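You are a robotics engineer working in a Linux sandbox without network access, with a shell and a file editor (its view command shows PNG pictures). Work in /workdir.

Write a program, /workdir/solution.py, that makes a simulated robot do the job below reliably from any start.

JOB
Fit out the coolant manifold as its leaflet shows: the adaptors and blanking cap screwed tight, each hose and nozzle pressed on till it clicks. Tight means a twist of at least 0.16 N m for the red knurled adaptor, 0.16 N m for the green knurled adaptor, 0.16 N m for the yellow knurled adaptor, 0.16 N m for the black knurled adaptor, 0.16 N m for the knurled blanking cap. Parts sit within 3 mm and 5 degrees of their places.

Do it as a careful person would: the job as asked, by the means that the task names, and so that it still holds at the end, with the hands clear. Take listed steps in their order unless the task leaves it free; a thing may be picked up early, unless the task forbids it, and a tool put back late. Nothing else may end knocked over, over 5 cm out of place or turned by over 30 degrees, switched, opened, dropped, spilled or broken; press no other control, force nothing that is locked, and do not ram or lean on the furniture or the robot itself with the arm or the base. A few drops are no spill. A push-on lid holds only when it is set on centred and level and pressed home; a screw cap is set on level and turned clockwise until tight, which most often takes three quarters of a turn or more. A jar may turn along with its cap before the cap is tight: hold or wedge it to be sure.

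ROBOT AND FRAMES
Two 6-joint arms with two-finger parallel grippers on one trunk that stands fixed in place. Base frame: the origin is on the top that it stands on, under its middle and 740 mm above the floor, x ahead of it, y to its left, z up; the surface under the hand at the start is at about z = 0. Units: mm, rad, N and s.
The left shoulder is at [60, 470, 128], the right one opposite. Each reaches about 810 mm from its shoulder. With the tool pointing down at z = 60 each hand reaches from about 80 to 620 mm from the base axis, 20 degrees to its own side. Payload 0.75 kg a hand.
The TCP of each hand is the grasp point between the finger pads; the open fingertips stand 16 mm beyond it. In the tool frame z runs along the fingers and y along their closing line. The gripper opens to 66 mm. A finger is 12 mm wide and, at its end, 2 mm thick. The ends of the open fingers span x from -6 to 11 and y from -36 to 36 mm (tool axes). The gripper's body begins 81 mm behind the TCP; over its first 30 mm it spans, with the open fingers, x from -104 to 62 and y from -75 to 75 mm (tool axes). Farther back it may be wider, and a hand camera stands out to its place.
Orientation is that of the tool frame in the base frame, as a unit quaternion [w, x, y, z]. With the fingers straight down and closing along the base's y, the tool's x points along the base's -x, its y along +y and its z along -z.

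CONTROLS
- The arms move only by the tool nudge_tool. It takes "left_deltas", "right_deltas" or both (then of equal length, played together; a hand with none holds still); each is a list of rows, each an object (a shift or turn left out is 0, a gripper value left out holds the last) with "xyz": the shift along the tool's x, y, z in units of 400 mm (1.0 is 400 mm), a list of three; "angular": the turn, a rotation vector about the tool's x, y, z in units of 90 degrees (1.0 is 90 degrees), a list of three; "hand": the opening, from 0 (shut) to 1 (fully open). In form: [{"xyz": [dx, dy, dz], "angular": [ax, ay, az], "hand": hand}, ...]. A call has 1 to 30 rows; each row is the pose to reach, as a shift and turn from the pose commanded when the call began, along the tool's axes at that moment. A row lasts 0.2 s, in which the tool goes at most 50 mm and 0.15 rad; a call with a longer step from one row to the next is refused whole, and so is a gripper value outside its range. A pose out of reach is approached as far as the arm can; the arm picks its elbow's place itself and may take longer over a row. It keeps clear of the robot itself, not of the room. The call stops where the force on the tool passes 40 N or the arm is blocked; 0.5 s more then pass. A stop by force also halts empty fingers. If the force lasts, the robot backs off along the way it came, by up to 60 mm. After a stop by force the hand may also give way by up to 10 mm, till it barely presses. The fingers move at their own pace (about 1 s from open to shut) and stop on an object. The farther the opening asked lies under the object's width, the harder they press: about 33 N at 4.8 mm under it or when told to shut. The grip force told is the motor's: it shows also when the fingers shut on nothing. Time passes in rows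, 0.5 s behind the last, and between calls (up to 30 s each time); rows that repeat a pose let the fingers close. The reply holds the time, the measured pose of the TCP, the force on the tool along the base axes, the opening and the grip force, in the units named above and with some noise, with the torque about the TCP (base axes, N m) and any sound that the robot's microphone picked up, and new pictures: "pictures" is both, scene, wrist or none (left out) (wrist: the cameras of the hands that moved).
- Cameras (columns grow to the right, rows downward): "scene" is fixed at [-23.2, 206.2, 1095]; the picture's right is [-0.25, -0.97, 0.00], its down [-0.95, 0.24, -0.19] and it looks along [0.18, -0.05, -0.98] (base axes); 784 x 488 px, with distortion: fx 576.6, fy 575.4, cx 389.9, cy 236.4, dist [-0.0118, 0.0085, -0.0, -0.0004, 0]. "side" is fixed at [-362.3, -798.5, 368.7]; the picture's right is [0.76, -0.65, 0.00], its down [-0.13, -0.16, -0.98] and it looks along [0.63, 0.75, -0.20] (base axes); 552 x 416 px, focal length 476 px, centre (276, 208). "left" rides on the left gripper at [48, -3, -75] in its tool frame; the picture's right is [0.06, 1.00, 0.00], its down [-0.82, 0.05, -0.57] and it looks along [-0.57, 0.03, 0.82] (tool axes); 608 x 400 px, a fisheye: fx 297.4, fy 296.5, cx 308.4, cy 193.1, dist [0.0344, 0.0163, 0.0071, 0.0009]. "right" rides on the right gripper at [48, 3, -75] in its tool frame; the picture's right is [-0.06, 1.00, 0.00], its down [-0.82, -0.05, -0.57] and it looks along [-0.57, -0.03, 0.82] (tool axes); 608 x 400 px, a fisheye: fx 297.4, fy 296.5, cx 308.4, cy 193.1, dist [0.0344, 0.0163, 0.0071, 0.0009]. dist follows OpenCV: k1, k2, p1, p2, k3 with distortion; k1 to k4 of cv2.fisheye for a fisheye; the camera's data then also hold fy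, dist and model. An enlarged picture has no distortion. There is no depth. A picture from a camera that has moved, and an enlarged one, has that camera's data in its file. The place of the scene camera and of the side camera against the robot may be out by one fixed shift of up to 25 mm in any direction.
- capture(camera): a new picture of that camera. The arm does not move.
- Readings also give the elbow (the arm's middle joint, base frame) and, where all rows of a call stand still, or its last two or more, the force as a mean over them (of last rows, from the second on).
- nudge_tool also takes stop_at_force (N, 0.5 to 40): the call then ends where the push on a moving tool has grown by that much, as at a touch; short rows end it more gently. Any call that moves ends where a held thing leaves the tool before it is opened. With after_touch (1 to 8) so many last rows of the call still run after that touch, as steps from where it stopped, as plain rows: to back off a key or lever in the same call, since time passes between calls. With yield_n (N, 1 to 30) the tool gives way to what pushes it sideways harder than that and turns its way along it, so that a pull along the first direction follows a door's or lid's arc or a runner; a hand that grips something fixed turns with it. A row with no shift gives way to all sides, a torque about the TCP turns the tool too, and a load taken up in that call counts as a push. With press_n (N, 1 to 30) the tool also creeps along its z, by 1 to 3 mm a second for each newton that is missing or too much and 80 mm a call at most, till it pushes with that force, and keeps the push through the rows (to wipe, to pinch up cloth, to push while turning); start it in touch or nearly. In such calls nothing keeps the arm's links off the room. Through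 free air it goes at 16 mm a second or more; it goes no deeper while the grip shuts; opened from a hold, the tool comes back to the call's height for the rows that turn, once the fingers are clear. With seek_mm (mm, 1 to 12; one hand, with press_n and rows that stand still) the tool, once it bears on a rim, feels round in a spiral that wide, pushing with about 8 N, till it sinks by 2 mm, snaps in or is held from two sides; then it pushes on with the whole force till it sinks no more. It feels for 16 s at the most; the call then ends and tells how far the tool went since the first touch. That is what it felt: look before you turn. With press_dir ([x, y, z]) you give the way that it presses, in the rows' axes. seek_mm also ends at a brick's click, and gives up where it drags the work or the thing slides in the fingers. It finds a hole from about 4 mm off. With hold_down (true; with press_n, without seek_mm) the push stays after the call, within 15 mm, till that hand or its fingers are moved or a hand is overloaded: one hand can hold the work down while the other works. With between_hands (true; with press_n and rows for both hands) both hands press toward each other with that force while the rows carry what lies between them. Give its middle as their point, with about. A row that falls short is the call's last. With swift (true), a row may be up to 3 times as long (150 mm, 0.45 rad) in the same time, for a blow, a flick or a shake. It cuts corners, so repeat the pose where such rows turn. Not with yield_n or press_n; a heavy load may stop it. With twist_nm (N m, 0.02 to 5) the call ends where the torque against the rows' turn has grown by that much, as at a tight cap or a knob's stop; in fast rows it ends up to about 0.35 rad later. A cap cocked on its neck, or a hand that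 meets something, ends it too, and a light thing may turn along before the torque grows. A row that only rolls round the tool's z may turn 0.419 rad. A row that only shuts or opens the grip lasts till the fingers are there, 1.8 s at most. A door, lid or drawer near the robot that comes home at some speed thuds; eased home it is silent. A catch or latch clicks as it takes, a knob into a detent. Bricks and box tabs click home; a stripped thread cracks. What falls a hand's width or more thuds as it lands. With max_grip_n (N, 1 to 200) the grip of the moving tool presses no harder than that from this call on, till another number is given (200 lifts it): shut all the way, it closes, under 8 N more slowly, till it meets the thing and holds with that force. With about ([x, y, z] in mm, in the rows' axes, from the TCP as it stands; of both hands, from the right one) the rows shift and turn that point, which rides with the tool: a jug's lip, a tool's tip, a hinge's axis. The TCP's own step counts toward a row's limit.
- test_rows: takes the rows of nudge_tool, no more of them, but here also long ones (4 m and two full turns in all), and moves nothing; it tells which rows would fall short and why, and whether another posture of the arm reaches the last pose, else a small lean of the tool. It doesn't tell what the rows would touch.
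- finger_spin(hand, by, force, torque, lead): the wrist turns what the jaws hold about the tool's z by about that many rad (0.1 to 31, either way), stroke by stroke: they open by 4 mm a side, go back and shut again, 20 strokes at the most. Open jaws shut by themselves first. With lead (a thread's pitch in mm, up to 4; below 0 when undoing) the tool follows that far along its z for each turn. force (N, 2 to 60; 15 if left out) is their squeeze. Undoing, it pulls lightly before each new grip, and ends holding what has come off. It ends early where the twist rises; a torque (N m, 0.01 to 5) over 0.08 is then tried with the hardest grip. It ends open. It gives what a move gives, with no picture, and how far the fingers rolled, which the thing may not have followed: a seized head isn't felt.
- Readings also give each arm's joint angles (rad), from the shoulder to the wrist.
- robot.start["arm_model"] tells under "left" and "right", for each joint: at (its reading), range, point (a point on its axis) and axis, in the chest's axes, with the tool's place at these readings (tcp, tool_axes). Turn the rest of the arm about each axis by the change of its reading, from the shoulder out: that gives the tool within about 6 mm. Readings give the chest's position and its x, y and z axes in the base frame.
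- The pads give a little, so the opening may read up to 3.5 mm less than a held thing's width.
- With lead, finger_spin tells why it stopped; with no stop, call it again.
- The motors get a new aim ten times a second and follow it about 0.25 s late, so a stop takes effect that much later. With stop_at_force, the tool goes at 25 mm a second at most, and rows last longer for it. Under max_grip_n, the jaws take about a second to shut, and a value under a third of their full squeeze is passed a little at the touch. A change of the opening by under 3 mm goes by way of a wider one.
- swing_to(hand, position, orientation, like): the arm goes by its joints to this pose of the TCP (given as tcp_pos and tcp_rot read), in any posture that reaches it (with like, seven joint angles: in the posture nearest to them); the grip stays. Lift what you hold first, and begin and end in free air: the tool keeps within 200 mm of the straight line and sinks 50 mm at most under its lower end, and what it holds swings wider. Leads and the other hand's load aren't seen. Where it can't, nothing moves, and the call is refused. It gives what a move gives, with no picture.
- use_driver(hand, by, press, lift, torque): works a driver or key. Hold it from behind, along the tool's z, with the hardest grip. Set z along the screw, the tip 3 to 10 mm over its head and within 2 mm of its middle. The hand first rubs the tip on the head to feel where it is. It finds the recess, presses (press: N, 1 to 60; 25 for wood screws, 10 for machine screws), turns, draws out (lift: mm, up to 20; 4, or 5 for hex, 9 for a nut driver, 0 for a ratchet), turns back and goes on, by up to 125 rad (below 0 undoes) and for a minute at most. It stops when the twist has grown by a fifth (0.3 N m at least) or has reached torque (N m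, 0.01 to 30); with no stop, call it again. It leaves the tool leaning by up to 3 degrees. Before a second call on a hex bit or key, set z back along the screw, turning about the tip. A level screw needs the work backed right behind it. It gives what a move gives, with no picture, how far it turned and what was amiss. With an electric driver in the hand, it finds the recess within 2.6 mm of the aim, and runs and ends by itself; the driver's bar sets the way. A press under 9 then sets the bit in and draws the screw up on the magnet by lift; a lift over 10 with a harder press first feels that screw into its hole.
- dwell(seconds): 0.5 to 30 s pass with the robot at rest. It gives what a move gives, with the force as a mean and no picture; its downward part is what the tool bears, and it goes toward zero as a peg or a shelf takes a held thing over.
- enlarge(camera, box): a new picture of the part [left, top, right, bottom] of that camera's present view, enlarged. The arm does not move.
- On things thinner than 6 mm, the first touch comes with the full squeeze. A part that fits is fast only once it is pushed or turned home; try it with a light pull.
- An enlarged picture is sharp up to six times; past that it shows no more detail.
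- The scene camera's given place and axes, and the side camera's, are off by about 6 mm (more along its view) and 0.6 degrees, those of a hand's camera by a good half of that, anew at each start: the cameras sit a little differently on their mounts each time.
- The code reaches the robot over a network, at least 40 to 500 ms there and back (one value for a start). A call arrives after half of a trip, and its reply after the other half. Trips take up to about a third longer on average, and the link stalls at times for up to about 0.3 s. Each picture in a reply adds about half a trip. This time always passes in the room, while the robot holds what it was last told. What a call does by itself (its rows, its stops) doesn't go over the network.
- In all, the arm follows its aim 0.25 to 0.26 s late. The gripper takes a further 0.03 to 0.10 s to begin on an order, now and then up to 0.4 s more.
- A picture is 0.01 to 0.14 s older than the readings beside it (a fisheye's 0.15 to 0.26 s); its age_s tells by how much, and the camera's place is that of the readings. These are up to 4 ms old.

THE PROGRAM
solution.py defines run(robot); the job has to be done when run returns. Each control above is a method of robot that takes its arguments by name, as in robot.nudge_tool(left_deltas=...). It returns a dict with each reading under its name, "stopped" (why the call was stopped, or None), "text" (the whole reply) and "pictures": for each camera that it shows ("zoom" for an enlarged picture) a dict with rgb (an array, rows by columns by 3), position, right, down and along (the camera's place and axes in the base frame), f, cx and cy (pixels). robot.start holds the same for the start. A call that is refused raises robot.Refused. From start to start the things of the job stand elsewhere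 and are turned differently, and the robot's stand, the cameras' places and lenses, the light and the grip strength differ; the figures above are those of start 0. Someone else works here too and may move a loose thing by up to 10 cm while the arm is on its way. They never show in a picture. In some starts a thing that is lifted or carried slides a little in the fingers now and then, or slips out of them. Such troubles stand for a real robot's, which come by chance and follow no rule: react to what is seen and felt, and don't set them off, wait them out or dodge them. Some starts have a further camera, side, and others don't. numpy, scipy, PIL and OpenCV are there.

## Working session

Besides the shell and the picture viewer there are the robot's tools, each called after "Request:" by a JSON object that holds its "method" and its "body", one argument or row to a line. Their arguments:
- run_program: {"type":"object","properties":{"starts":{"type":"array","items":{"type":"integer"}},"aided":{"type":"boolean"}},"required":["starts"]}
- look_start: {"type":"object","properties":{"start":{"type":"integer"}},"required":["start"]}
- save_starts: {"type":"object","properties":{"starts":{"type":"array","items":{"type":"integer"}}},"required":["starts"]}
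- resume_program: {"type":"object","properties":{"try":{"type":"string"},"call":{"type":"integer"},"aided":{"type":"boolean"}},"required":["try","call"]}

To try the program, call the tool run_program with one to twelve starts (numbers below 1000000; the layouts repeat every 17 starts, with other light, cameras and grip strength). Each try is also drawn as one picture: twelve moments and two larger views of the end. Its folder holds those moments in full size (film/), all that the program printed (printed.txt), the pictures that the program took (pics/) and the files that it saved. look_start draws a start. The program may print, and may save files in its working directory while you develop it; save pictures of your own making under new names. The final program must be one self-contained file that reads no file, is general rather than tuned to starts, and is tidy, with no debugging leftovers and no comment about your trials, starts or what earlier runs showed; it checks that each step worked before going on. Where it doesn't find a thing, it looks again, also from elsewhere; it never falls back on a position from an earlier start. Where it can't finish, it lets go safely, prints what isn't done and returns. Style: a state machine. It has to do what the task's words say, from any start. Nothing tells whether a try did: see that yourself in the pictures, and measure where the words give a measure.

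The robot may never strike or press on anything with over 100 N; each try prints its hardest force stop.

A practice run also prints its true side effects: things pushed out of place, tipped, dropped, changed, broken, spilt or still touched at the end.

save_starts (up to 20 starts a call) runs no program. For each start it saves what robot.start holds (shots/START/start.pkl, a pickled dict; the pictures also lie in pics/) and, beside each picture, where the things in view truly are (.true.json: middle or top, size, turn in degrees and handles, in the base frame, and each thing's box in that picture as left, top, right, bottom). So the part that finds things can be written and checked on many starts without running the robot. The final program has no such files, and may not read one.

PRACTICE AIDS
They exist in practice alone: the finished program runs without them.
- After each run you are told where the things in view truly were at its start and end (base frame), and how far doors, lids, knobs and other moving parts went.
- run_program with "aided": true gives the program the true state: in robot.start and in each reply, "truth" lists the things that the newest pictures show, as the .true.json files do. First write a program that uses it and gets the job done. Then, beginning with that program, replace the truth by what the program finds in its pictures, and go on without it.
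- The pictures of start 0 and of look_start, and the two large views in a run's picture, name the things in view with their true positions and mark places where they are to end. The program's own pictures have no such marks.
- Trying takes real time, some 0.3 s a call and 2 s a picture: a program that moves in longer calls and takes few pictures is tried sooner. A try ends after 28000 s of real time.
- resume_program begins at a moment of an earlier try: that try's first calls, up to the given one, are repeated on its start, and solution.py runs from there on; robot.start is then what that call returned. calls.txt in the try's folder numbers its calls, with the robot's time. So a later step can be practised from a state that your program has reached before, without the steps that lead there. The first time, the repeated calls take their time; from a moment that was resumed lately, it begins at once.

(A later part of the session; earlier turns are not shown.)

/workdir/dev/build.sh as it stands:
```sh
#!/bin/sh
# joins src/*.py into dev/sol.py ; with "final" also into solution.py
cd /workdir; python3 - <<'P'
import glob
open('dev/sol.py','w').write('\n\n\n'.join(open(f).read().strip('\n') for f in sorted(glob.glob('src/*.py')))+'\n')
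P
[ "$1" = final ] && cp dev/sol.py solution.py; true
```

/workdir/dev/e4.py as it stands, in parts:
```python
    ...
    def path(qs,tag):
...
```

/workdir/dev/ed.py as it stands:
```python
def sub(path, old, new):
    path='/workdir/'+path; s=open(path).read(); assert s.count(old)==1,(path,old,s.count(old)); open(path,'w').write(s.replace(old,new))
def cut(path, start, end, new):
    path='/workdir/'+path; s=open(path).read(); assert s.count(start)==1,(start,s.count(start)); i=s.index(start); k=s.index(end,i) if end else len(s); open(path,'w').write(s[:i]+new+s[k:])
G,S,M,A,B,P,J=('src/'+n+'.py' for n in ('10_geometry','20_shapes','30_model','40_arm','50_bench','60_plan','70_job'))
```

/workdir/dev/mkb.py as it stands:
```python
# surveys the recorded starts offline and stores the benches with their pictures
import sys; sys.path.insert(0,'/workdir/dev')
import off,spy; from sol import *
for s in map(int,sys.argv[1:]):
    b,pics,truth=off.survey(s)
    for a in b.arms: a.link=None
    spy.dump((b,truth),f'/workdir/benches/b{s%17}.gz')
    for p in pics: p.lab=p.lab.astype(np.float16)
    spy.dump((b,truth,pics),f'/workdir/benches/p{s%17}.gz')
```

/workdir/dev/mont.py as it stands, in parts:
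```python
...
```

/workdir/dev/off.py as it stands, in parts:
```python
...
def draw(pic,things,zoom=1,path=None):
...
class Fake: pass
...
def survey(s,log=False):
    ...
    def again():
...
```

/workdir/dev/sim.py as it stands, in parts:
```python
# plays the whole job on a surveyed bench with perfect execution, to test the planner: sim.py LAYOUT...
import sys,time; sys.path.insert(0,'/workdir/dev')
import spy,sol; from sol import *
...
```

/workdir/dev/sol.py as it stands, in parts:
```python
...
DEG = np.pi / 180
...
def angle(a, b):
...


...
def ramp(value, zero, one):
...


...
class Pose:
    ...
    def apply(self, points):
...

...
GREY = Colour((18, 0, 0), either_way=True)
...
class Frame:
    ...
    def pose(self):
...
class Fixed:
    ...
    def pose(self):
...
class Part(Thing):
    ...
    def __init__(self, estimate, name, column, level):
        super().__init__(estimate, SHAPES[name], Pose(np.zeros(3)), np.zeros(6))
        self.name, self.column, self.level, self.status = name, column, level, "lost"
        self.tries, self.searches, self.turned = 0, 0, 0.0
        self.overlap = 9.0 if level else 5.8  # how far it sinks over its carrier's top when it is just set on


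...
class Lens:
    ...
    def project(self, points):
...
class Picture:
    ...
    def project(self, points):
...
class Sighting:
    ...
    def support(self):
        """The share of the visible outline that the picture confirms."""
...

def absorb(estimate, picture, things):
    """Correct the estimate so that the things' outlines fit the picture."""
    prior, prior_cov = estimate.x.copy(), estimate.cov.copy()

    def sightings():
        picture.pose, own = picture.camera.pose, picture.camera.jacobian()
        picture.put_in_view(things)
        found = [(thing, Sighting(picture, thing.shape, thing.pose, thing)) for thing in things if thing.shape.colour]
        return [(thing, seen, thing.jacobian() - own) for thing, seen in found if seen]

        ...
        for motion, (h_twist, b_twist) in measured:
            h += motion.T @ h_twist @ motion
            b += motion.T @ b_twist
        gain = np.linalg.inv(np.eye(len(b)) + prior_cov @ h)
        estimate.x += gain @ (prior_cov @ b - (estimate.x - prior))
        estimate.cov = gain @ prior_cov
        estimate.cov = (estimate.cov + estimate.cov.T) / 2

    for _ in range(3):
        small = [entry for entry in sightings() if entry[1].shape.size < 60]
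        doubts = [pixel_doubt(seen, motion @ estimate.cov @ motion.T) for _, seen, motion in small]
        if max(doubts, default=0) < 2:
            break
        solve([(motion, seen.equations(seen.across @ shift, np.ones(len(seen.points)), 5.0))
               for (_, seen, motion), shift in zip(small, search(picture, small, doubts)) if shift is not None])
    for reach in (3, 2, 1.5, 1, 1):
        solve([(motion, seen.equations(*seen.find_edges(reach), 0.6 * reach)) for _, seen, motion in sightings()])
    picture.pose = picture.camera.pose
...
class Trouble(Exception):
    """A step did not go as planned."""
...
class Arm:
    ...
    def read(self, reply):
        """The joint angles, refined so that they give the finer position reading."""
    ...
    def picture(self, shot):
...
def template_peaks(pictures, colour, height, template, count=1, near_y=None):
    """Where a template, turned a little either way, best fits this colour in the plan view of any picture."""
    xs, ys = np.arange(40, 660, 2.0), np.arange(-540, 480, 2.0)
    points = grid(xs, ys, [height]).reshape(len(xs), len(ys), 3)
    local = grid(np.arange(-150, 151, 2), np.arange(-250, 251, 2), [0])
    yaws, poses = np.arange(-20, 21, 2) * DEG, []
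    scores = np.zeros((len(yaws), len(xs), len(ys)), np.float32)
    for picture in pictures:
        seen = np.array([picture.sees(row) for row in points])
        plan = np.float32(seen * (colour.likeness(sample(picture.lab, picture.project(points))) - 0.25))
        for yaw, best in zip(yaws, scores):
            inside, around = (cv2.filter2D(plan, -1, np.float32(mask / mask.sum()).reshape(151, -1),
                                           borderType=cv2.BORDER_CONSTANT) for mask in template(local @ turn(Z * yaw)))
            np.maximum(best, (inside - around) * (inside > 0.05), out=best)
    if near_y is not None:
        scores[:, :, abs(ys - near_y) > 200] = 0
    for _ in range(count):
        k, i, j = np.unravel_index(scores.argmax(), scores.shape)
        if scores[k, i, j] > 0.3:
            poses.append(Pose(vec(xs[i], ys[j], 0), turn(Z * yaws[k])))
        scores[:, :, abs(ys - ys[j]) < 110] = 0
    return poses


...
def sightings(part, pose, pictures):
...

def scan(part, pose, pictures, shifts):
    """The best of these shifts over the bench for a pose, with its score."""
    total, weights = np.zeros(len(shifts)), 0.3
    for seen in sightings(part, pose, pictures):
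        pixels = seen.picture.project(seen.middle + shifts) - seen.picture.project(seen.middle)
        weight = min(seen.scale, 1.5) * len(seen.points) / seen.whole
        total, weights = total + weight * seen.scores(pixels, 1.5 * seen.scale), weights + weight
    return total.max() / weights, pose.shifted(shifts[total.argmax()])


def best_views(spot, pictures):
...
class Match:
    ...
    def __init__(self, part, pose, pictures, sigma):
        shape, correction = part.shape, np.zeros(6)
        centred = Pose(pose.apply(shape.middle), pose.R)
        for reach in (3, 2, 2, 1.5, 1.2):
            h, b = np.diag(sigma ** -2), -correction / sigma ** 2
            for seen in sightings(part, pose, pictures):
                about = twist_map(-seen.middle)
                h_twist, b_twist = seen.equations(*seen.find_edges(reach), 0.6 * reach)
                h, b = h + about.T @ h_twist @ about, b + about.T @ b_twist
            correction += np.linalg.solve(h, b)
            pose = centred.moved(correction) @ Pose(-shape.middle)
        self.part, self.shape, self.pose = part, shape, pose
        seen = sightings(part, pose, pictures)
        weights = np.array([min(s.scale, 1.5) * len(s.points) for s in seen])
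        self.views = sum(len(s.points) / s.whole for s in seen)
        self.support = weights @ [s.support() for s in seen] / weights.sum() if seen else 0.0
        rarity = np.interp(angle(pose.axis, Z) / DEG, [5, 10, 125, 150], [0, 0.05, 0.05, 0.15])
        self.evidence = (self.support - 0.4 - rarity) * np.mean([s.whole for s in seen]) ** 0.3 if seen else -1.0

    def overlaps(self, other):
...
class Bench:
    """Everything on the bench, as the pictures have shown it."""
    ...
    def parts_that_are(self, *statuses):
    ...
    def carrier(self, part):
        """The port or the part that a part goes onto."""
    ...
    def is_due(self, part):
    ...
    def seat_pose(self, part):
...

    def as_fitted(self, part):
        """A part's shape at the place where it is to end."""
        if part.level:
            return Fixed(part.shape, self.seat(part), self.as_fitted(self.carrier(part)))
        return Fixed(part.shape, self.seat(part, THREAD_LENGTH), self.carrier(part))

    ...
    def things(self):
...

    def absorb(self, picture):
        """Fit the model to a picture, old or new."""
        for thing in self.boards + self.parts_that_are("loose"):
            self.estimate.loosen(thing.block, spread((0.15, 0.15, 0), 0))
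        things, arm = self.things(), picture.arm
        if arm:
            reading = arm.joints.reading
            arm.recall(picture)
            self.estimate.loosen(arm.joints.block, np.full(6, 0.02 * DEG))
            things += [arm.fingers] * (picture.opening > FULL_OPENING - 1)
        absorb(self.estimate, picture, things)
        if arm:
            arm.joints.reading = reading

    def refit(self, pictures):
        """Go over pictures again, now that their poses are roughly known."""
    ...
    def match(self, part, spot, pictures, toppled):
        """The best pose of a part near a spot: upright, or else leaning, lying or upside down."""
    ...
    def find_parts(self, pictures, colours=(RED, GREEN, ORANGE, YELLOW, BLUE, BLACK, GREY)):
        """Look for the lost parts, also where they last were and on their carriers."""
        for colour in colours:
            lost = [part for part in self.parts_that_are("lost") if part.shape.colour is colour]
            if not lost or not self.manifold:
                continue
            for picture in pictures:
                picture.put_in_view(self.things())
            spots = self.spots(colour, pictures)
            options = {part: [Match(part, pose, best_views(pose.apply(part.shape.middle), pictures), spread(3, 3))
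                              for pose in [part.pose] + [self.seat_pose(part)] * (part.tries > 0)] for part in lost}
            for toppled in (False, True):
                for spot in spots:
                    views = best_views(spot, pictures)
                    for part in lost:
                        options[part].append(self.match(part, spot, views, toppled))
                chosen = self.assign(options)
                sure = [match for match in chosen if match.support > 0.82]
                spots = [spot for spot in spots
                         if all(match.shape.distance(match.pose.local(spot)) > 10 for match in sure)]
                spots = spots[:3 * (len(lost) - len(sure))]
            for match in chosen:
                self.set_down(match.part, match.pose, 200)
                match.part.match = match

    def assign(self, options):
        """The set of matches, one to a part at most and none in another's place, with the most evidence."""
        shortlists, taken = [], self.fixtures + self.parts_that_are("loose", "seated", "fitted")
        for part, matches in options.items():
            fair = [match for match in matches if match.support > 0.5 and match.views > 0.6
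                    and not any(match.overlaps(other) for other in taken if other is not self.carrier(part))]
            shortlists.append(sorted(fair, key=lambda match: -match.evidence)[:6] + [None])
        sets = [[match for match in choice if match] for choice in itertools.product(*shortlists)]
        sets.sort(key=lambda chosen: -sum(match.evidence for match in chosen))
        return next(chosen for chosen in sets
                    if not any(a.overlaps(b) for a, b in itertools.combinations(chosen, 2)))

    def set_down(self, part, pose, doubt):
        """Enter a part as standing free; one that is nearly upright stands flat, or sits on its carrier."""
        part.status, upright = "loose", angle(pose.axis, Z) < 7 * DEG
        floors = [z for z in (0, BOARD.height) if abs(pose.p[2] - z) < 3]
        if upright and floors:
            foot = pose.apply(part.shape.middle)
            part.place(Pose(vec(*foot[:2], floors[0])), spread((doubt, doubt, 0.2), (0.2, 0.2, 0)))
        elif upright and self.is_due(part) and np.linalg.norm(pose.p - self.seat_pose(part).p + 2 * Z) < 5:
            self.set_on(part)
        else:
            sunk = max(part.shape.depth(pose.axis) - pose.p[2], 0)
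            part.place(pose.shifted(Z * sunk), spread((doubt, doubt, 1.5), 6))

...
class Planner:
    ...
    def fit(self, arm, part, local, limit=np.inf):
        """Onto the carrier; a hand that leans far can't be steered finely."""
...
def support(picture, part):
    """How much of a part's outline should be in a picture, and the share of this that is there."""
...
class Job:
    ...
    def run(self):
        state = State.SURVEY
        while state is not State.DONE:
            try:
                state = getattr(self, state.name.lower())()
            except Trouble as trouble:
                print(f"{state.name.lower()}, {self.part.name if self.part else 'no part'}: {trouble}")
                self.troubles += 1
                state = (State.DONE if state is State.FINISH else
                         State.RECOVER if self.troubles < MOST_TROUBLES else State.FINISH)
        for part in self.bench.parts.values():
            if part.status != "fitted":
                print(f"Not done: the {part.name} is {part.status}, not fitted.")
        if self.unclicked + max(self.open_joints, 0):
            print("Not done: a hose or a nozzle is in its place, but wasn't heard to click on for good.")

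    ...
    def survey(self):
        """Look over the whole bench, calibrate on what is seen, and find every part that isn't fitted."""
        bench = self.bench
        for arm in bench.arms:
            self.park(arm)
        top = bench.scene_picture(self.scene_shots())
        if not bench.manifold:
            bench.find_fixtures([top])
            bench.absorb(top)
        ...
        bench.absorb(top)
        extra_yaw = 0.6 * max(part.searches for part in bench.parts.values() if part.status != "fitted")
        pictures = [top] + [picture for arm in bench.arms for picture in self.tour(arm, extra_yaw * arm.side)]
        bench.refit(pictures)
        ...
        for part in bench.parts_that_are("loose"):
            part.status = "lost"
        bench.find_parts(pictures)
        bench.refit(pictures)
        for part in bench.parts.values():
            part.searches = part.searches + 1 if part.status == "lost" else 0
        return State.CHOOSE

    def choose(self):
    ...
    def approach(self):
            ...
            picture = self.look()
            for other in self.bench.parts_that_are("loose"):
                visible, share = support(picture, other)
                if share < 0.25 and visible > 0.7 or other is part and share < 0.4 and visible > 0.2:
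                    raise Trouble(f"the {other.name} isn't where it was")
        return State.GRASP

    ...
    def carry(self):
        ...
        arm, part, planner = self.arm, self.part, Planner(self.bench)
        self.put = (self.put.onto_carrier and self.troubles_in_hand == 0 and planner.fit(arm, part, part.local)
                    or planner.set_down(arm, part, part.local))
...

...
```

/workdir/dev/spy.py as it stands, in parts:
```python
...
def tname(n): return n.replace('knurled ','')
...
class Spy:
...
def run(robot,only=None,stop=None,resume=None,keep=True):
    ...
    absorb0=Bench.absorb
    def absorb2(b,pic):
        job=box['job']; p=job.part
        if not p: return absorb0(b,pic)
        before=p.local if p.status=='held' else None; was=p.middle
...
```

```bash
cd /workdir; cat > /tmp/e1.py <<'E'
import sys; sys.path.insert(0,'/workdir/dev')
from ed import *
sub(B,'''    def as_fitted(self, part):''','''    def on_seat(self, part, pose):
        """Whether a part with this pose would sit on its carrier."""
        return self.is_due(part) and np.linalg.norm(pose.p - self.seat_pose(part).p + 2 * Z) < 6

    def as_fitted(self, part):''')
sub(B,'''        elif upright and self.is_due(part) and np.linalg.norm(pose.p - self.seat_pose(part).p + 2 * Z) < 5:''','''        elif upright and self.on_seat(part, pose):''')
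sub(B,'''            fair = [match for match in matches if match.support > 0.5 and match.views > 0.6
                    and not any(match.overlaps(other) for other in taken if other is not self.carrier(part))]
''','''            fair = [match for match in matches if match.support > 0.5 and match.views > 0.6
                    and (self.on_seat(part, match.pose) or not any(match.overlaps(other) for other in taken))]
''')
sub(B,'''                match.part.match = match
''','')
sub(B,'''        seen = sightings(part, pose, pictures)
        weights = np.array([min(s.scale, 1.5) * len(s.points) for s in seen])
        self.views = sum(len(s.points) / s.whole for s in seen)
        self.support = weights @ [s.support() for s in seen] / weights.sum() if seen else 0.0
        rarity = np.interp(angle(pose.axis, Z) / DEG, [5, 10, 125, 150], [0, 0.05, 0.05, 0.15])
        self.evidence = (self.support - 0.4 - rarity) * np.mean([s.whole for s in seen]) ** 0.3 if seen else -1.0
''','''        seen = sightings(part, pose, pictures)
        self.views, self.support = backing(seen)
        rarity = np.interp(angle(pose.axis, Z) / DEG, [5, 10, 125, 150], [0, 0.05, 0.05, 0.15])
        weight = np.mean([s.whole for s in seen]) ** 0.3 * np.sqrt(ramp(self.views, 0, 2.5)) if seen else 3.0
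        self.evidence = (self.support - 0.4 - rarity) * weight
''')
sub(B,'''def scan(part, pose, pictures, shifts):''','''def backing(seen):
    """How many whole views some sightings add up to, and the share of their outlines that is confirmed."""
    weights = np.array([min(s.scale, 1.5) * len(s.points) for s in seen])
    views = sum(len(s.points) / s.whole for s in seen)
    return views, weights @ [s.support() for s in seen] / weights.sum() if seen else 0.0


def scan(part, pose, pictures, shifts):''')
sub(J,'''        extra_yaw = 0.6 * max(part.searches for part in bench.parts.values() if part.status != "fitted")
''','''        extra_yaw = 0.6 * max(part.searches for part in bench.parts.values())
''')
sub(J,'''            part.status = "lost"
        bench.find_parts(pictures)
''','''            part.status = "lost"
        for part in self.clicked_on:
            views, share = backing(sightings(part, part.pose, pictures))
            if views > 0.6 and share < 0.3 or not bench.is_due(part):
                part.status = "lost"
        bench.find_parts(pictures)
''')
sub(J,'''        self.put = (self.put.onto_carrier and self.troubles_in_hand == 0 and planner.fit(arm, part, part.local)''','''        self.put = (self.troubles_in_hand == 0 and self.put.onto_carrier and planner.fit(arm, part, part.local)''')
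sub(J,'''            for other in self.bench.parts_that_are("loose"):
                visible, share = support(picture, other)
                if share < 0.25 and visible > 0.7 or other is part and share < 0.4 and visible > 0.2:
                    raise Trouble(f"the {other.name} isn't where it was")
''','''            for other in [part] + [other for other in self.bench.parts_that_are("loose") if other.alarms < 2]:
                visible, share = support(picture, other)
                if visible > 0.2 and share < 0.3 if other is part else visible > 0.7 and share < 0.25:
                    other.alarms += 1
                    raise Trouble(f"the {other.name} isn't where it was")
''')
sub(M,'''self.tries, self.searches, self.turned = 0, 0, 0.0''','''self.tries, self.searches, self.alarms, self.turned = 0, 0, 0, 0.0''')
sub(J,'''            except Trouble as trouble:''','''            except (Trouble, ValueError) as trouble:''')
E
python3 /tmp/e1.py; grep -n "match" dev/off.py dev/sim.py dev/mkb.py | head -20; cat dev/offall.sh; cat dev/off.py
```

```text
dev/off.py:34:        if bad or p.match.support<.6: out.append(f'{n}:{"BAD" if bad else ""}{e}t{ti:.0f}/{t["tilt"]} s{p.match.support:.2f} v{p.match.views:.1f}')
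cd /workdir; dev/build.sh; export OMP_NUM_THREADS=1 OPENBLAS_NUM_THREADS=1; (python3 dev/off.py 17 18 19 20 21 22 23 24 25 > /tmp/a.txt 2>&1 &  python3 dev/off.py 26 27 28 29 30 31 32 33 > /tmp/b.txt 2>&1; wait); cat /tmp/a.txt /tmp/b.txt
import sys,glob,pickle,time; sys.path.insert(0,'/workdir/dev')
from sol import *
from mont import mont
np.set_printoptions(precision=1,suppress=True,linewidth=170)
def tname(n): return n.replace('knurled ','')
def draw(pic,things,zoom=1,path=None):
    im=(cv2.cvtColor(pic.lab,cv2.COLOR_LAB2BGR)*255).clip(0,255).astype(np.uint8); im=cv2.resize(im,None,fx=zoom,fy=zoom,interpolation=cv2.INTER_CUBIC)
    pic.put_in_view(things)
    for t in [t for t in things if t.shape.colour]:
        if t.parent is not None and pic.arm and t.parent is pic.arm.tool: pose=pic.pose@pic.camera.local.inverse()@t.local
        else: pose=t.pose
        s=Sighting(pic,t.shape,pose,t)
        if s:
            for u,w in zip(s.pixels,s.find_edges(1.2)[1]): cv2.circle(im,tuple(np.round(((u+.5)*zoom-.5)*16).astype(int)),12,(255,0,255) if w<.5 else (255,255,0),-1,cv2.LINE_AA,4)
    if path: cv2.imwrite(path,im)
    return im
class Fake: pass
def load(s):
    st,rec=pickle.load(open(glob.glob(f'/workdir/runs/00[89]_start{s}')[0]+'/rec.pkl','rb'))
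    r=Fake(); r.start=st; truth={}
    for t in st['truth']+[t for _,_,rep in rec for t in rep.get('truth',[])]: truth[tname(t['name'])]=t
    return r,rec,truth
def similarity(b,truth):
    K=b.parts_that_are('loose'); P=np.array([p.middle for p in K]); T=np.array([truth[p.name]['centre'] for p in K]); w=np.linalg.norm(P-T-np.median(P-T,0),axis=1)<8
    A_=np.c_[T[:,0]+1j*T[:,1],np.ones(len(T))]; c=np.linalg.lstsq(A_[w],(P[:,0]+1j*P[:,1])[w],rcond=None)[0]
    def f(t): u=c[0]*(t[0]+1j*t[1])+c[1]; return vec(u.real,u.imag,t[2])
    return f,c
def report(b,truth,tag=''):
    out=[]; f,c=similarity(b,truth); E=[]
    for n,p in b.parts.items():
        if p.status=='lost': out.append(f'{n}:LOST'); continue
        t=truth[n]; e=p.middle-f(t['centre']); ti=angle(p.pose.axis,Z)/DEG; E.append(e)
        bad=np.linalg.norm(e)>2 or abs(ti-t['tilt'])>5
        if bad or p.match.support<.6: out.append(f'{n}:{"BAD" if bad else ""}{e}t{ti:.0f}/{t["tilt"]} s{p.match.support:.2f} v{p.match.views:.1f}')
    print(tag,'scale %.3f yaw %.1f'%(abs(c[0]),np.angle(c[0])/DEG),'mad',np.median(np.abs(E),0),'; '.join(out),flush=True)
def survey(s,log=False):
    r,rec,truth=load(s); b=Bench(r); t0=time.time()
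    for a in b.arms: a.joints.reading=a.joints.inverse(tool_down(vec(270,450*a.side,300),0))
    top=b.scene_picture([c for k,c,_ in rec if k in('scene','tile')])
    b.find_fixtures([top]); b.absorb(top)
    b.find_parts([top],(RED,GREEN,ORANGE)); b.absorb(top)
    if log: report(b,truth,'scene %.0f'%(time.time()-t0))
    pics=[top]
    for k,c,rep in rec:
        if k in('left','right'):
            a=b.arms[k=='right']; a.read(rep); p=a.picture(c); b.absorb(p); pics.append(p)
    def again():
        b.estimate.cov*=4
        for p in pics: b.absorb(p)
    again()
    if log: report(b,truth,'calib %.0f'%(time.time()-t0))
    for p in b.parts.values(): p.status='lost'
    b.find_parts(pics)
    if log: report(b,truth,'found %.0f'%(time.time()-t0))
    again()
    report(b,truth,f'{s} fx{len(b.solids())} %.0fs'%(time.time()-t0))
    return b,pics,truth
if __name__=='__main__':
    for s in map(int,sys.argv[1:]):
        b,pics,truth=survey(s,len(sys.argv)==2)
        if len(sys.argv)==2:
            draw(pics[0],b.things(),1,'/workdir/v/top.png')
            mont([draw(p,b.things()+[p.arm.fingers],1.3) for p in pics[1:][1::2]],'/workdir/v/a.png',2)
            for a in b.arms: print(a.joints.offsets/DEG,b.estimate.x[a.camera.block]/spread(1,1))
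```

```bash
cd /workdir; cat > /tmp/e2.py <<'E'
import sys; sys.path.insert(0,'/workdir/dev')
from ed import *
hook='''_assign=Bench.assign
def _assign2(b,options):
    ch=_assign(b,options)
    for m in ch: m.part.match=m
    return ch
if not hasattr(Bench,'hooked'): Bench.assign=_assign2; Bench.hooked=True
'''
sub('dev/off.py',"def tname(n): return n.replace('knurled ','')\n","def tname(n): return n.replace('knurled ','')\n"+hook)
sub('dev/spy.py',"def tname(n): return n.replace('knurled ','')\n","def tname(n): return n.replace('knurled ','')\n"+hook)
E
python3 /tmp/e2.py; time sh dev/offall.sh
```

```text
17 fx48 33s scale 1.006 yaw -0.1 mad [0.1 0.1 0.3] 
18 fx48 63s scale 1.005 yaw 0.6 mad [0.1 0.3 0.4] 
19 fx48 57s scale 1.007 yaw 0.6 mad [0.1 0.1 0.2] 
20 fx48 47s scale 1.005 yaw -0.4 mad [0.1 0.1 0.4] 
21 fx48 43s scale 1.007 yaw 0.4 mad [0.2 0.1 0.2] 
22 fx48 44s scale 1.006 yaw -0.0 mad [0.1 0.1 0.3] 
23 fx48 45s scale 1.005 yaw 0.2 mad [0.3 0.2 0.3] 
24 fx48 42s scale 1.004 yaw 0.6 mad [0.1 0.1 0.3] 
25 fx48 46s scale 1.006 yaw 0.3 mad [0.1 0.2 0.4] blanking cap:BAD[ -9.4 -22.2   6.2]t10/17 s0.73 v6.4
26 fx48 48s scale 1.005 yaw 0.1 mad [0.1 0.1 0.4] 
27 fx48 37s scale 1.006 yaw 0.4 mad [0.2 0.2 0.4] 
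28 fx48 41s scale 1.004 yaw 0.4 mad [0.1 0.1 0.4] 
29 fx48 51s scale 1.005 yaw 0.1 mad [0.1 0.1 0.4] 
30 fx48 66s scale 1.006 yaw -0.8 mad [0.1 0.2 0.4] 
31 fx48 48s scale 1.006 yaw 0.4 mad [0.1 0.2 0.4] 
32 fx48 44s scale 1.005 yaw -0.2 mad [0.1 0.1 0.4] 
33 fx48 40s scale 1.007 yaw 0.2 mad [0.1 0.1 0.3] 
real	7m2.074s
user	13m4.898s
sys	0m1.126s
```

```bash
cd /workdir; cat > /tmp/t25.py <<'E'
import sys; sys.path.insert(0,'/workdir/dev')
from off import *
import off
a0=Bench.assign
def a1(b,options):
    ch=a0(b,options)
    for p,ms in options.items():
        if p.shape.colour is GREY:
            for m in sorted(ms,key=lambda m:-m.evidence)[:6]:
                print(p.name,m.pose.apply(p.shape.middle),'t%.0f s%.2f v%.1f e%.2f'%(angle(m.pose.axis,Z)/DEG,m.support,m.views,m.evidence),'CH' if m in ch else '',[getattr(o,'name',type(o.shape).__name__) for o in b.fixtures+b.parts_that_are('loose') if m.overlaps(o)])
    return ch
Bench.assign=a1
b,pics,truth=survey(25)
print(truth['blanking cap'],truth['stub nozzle']['centre'], b.manifold.pose.p)
p=b.parts['blanking cap']
vs=best_views(p.middle,pics)[:4]
ims=[]
for v in vs:
    im=draw(v,b.things(),3); c=(v.project(p.middle)*3).astype(int); im=np.pad(im,((200,200),(200,200),(0,0))); ims.append(im[c[1]:c[1]+400,c[0]:c[0]+400])
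cv2.imwrite('/workdir/v/a.png',np.hstack(ims))
E
python3 /tmp/t25.py
```

```text
blanking cap [383.8 142.6  10.2] t7 s0.69 v6.0 e1.17 CH []
blanking cap [383.9 142.8  10.1] t6 s0.58 v5.8 e0.75  []
blanking cap [ 485.3 -294.7    8.7] t1 s0.49 v3.6 e0.38  []
blanking cap [548.8 219.8  10.9] t1 s0.46 v2.2 e0.26  ['Block']
blanking cap [ 357.2 -171.4    5.6] t1 s0.46 v3.4 e0.24  []
blanking cap [499.7 -34.6   8.7] t2 s0.41 v2.6 e0.04  ['short hose']
stub nozzle [ 488.2 -292.7   12. ] t0 s0.80 v3.5 e1.53 CH []
stub nozzle [497.6 -32.8  12.2] t0 s0.80 v1.3 e1.06  ['short hose']
stub nozzle [ 552.6 -185.4   12.3] t0 s0.52 v2.3 e0.45  ['Block']
stub nozzle [373.3 127.2  10.7] t0 s0.49 v4.3 e0.35  ['Block']
stub nozzle [375.5 121.8  11.5] t1 s0.40 v4.7 e0.01  ['Block']
stub nozzle [550.3 220.3  13.3] t1 s0.37 v1.2 e-0.09  ['Block']
blanking cap [384.1 141.6  11.5] t16 s0.73 v6.4 e1.22 CH []
blanking cap [ 551.5 -180.8   11.6] t87 s0.78 v2.2 e1.19  ['Block']
blanking cap [383.8 142.6  10.2] t7 s0.69 v6.0 e1.17  []
blanking cap [384.  141.5  11.8] t16 s0.65 v6.0 e0.88  []
blanking cap [383.9 142.8  10.1] t6 s0.58 v5.8 e0.75  []
blanking cap [ 488.2 -294.7    9. ] t22 s0.54 v3.5 e0.41  []
stub nozzle [ 488.2 -292.7   12. ] t0 s0.80 v3.5 e1.53 CH []
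stub nozzle [ 488.3 -292.6   12.1] t6 s0.74 v3.4 e1.26  []
stub nozzle [497.6 -32.8  12.2] t0 s0.80 v1.3 e1.06  ['short hose']
stub nozzle [ 549.4 -178.3   10.8] t89 s0.70 v2.8 e0.91  ['Block']
stub nozzle [ 552.6 -185.4   12.3] t0 s0.52 v2.3 e0.45  ['Block']
stub nozzle [373.3 127.2  10.7] t0 s0.49 v4.3 e0.35  ['Block']
25 fx48 48s scale 1.006 yaw 0.3 mad [0.1 0.2 0.4] blanking cap:BAD[ -9.4 -22.2   6.2]t10/17 s0.73 v6.4
{'name': 'knurled blanking cap', 'centre': [379.0, 142.0, 12.0], 'size': [26.0, 26.0, 18.0], 'yaw': 43.0, 'tilt': 17, 'foot_top_z': [-2.0, 26.0]} [480.0, -291.0, 12.0] [339.9  19.2   0. ]
```

```bash
cd /workdir; cat > /tmp/t25.py <<'E'
import sys; sys.path.insert(0,'/workdir/dev')
from off import *
import off, sol
a0=Bench.absorb; s0=sol.search
def s1(pic,entries,doubts):
    f=s0(pic,entries,doubts)
    for (t,_,_),d,x in zip(entries,doubts,f):
        if getattr(t,'name','')=='blanking cap': print('   search doubt %.1f'%d,x)
    return f
sol.search=s1
def a1(b,pic):
    a0(b,pic); p=b.parts['blanking cap']
    if p.status=='loose': print(p.middle,'t%.0f'%(angle(p.pose.axis,Z)/DEG),np.round(support(pic,p),2).tolist())
Bench.absorb=a1
b,pics,truth=survey(25)
E
python3 /tmp/t25.py
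```

```text
   search doubt 583.6 [28.   3.5]
   search doubt 1.7 [1.3 1.3]
   search doubt 1.7 [0.7 2.7]
[377.7 121.6  11.3] t10 [0.8, 0.39]
[377.6 121.1  11.3] t10 [0.0, 0.0]
   search doubt 2.7 [-7.4  4.6]
[374.7 119.8  18.1] t9 [0.3, 0.52]
[374.6 119.6  18.2] t10 [0.87, 0.36]
[374.6 119.6  17.9] t10 [0.59, 0.28]
[374.3 119.8  18.1] t10 [1.0, 0.27]
[374.2 119.8  18.2] t10 [0.63, 0.21]
[374.4 120.   18.2] t10 [0.0, 0.0]
[374.5 119.8  18.2] t10 [0.67, 0.51]
[374.6 119.9  18.2] t10 [0.62, 0.49]
[374.7 120.2  18.2] t10 [0.0, 0.0]
[374.6 120.   18.2] t10 [0.97, 0.4]
[374.4 119.9  18.2] t10 [0.0, 0.0]
25 fx48 48s scale 1.006 yaw 0.3 mad [0.1 0.2 0.4] blanking cap:BAD[ -9.4 -22.2   6.2]t10/17 s0.73 v6.4
```

```bash
cd /workdir; cat > /tmp/e3.py <<'E'
import sys; sys.path.insert(0,'/workdir/dev')
from ed import *
sub(M,'''def absorb(estimate, picture, things):
    """Correct the estimate so that the things' outlines fit the picture."""''','''def absorb(estimate, picture, things, searches):
    """Correct the estimate so that the things' outlines fit the picture, after so many coarse searches for them."""''')
sub(M,'''    for _ in range(3):
        small =''','''    for _ in range(searches):
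        small =''')
sub(B,'''    def absorb(self, picture):''','''    def absorb(self, picture, searches=3):''')
sub(B,'''        absorb(self.estimate, picture, things)''','''        absorb(self.estimate, picture, things, searches)''')
sub(B,'''        for picture in pictures:
            self.absorb(picture)''','''        for picture in pictures:
            self.absorb(picture, searches=0)''')
sub('dev/off.py','''    def again():
        b.estimate.cov*=4
        for p in pics: b.absorb(p)
''','''    def again(): b.refit(pics)
''')
sub('dev/spy.py','''    def absorb2(b,pic):
        job=box['job']; p=job.part
        if not p: return absorb0(b,pic)''','''    def absorb2(b,pic,**kw):
        job=box['job']; p=job.part
        if not p: return absorb0(b,pic,**kw)''')
E
python3 /tmp/e3.py; time sh dev/offall.sh
```

```text
17 fx48 39s scale 1.006 yaw -0.1 mad [0.1 0.1 0.3] 
18 fx48 64s scale 1.005 yaw 0.6 mad [0.1 0.4 0.4] 
19 fx48 55s scale 1.008 yaw 0.5 mad [0.1 0.1 0.1] 
20 fx48 37s scale 1.005 yaw -0.4 mad [0.1 0.1 0.5] 
21 fx48 42s scale 1.007 yaw 0.4 mad [0.2 0.1 0.2] 
22 fx48 41s scale 1.006 yaw -0.0 mad [0.1 0.1 0.3] 
23 fx48 42s scale 1.005 yaw 0.2 mad [0.3 0.2 0.3] 
24 fx48 40s scale 1.004 yaw 0.6 mad [0.1 0.1 0.3] 
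25 fx48 42s scale 1.006 yaw 0.4 mad [0.1 0.3 0.4] 
26 fx48 52s scale 1.005 yaw 0.2 mad [0.2 0.1 0.4] 
27 fx48 38s scale 1.006 yaw 0.4 mad [0.1 0.2 0.4] 
28 fx48 41s scale 1.004 yaw 0.4 mad [0.1 0.1 0.4] 
29 fx48 45s scale 1.005 yaw 0.1 mad [0.1 0.1 0.4] 
30 fx48 61s scale 1.006 yaw -0.8 mad [0.1 0.2 0.4] 
31 fx48 43s scale 1.006 yaw 0.4 mad [0.1 0.2 0.4] 
32 fx48 43s scale 1.005 yaw -0.2 mad [0.1 0.1 0.4] 
33 fx48 38s scale 1.007 yaw 0.2 mad [0.2 0.2 0.3] 
real	6m42.590s
user	12m38.490s
sys	0m0.926s
```

```bash
cd /workdir; cp solution.py dev/wrapper.py; cat dev/wrapper.py; dev/build.sh final; python3 -c "import ast;ast.parse(open('solution.py').read())"; wc solution.py; python3 -m pyflakes solution.py 2>&1 | head; grep -n "searches" solution.py | head -20; ls runs | tail -3; df -h /workdir | tail -1
```

```text
import sys; sys.path.insert(0,'/workdir/dev'); import spy, sol
def run(robot):
    spy.run(robot, stop=lambda job,n: job.troubles>=6)
 2033 11650 98320 solution.py
python3.13: No module named pyflakes
466:        self.tries, self.searches, self.alarms, self.turned = 0, 0, 0, 0.0
645:def absorb(estimate, picture, things, searches):
646:    """Correct the estimate so that the things' outlines fit the picture, after so many coarse searches for them."""
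665:    for _ in range(searches):
1190:    def absorb(self, picture, searches=3):
1200:        absorb(self.estimate, picture, things, searches)
1208:            self.absorb(picture, searches=0)
1758:        extra_yaw = 0.6 * max(part.searches for part in bench.parts.values())
1771:            part.searches = part.searches + 1 if part.status == "lost" else 0
1778:        if any(part.searches < MOST_SEARCHES for part in bench.parts_that_are("lost")):
033_start53
033_start54
033_start57
/dev/vda        252G   12G   70G  15% /
```

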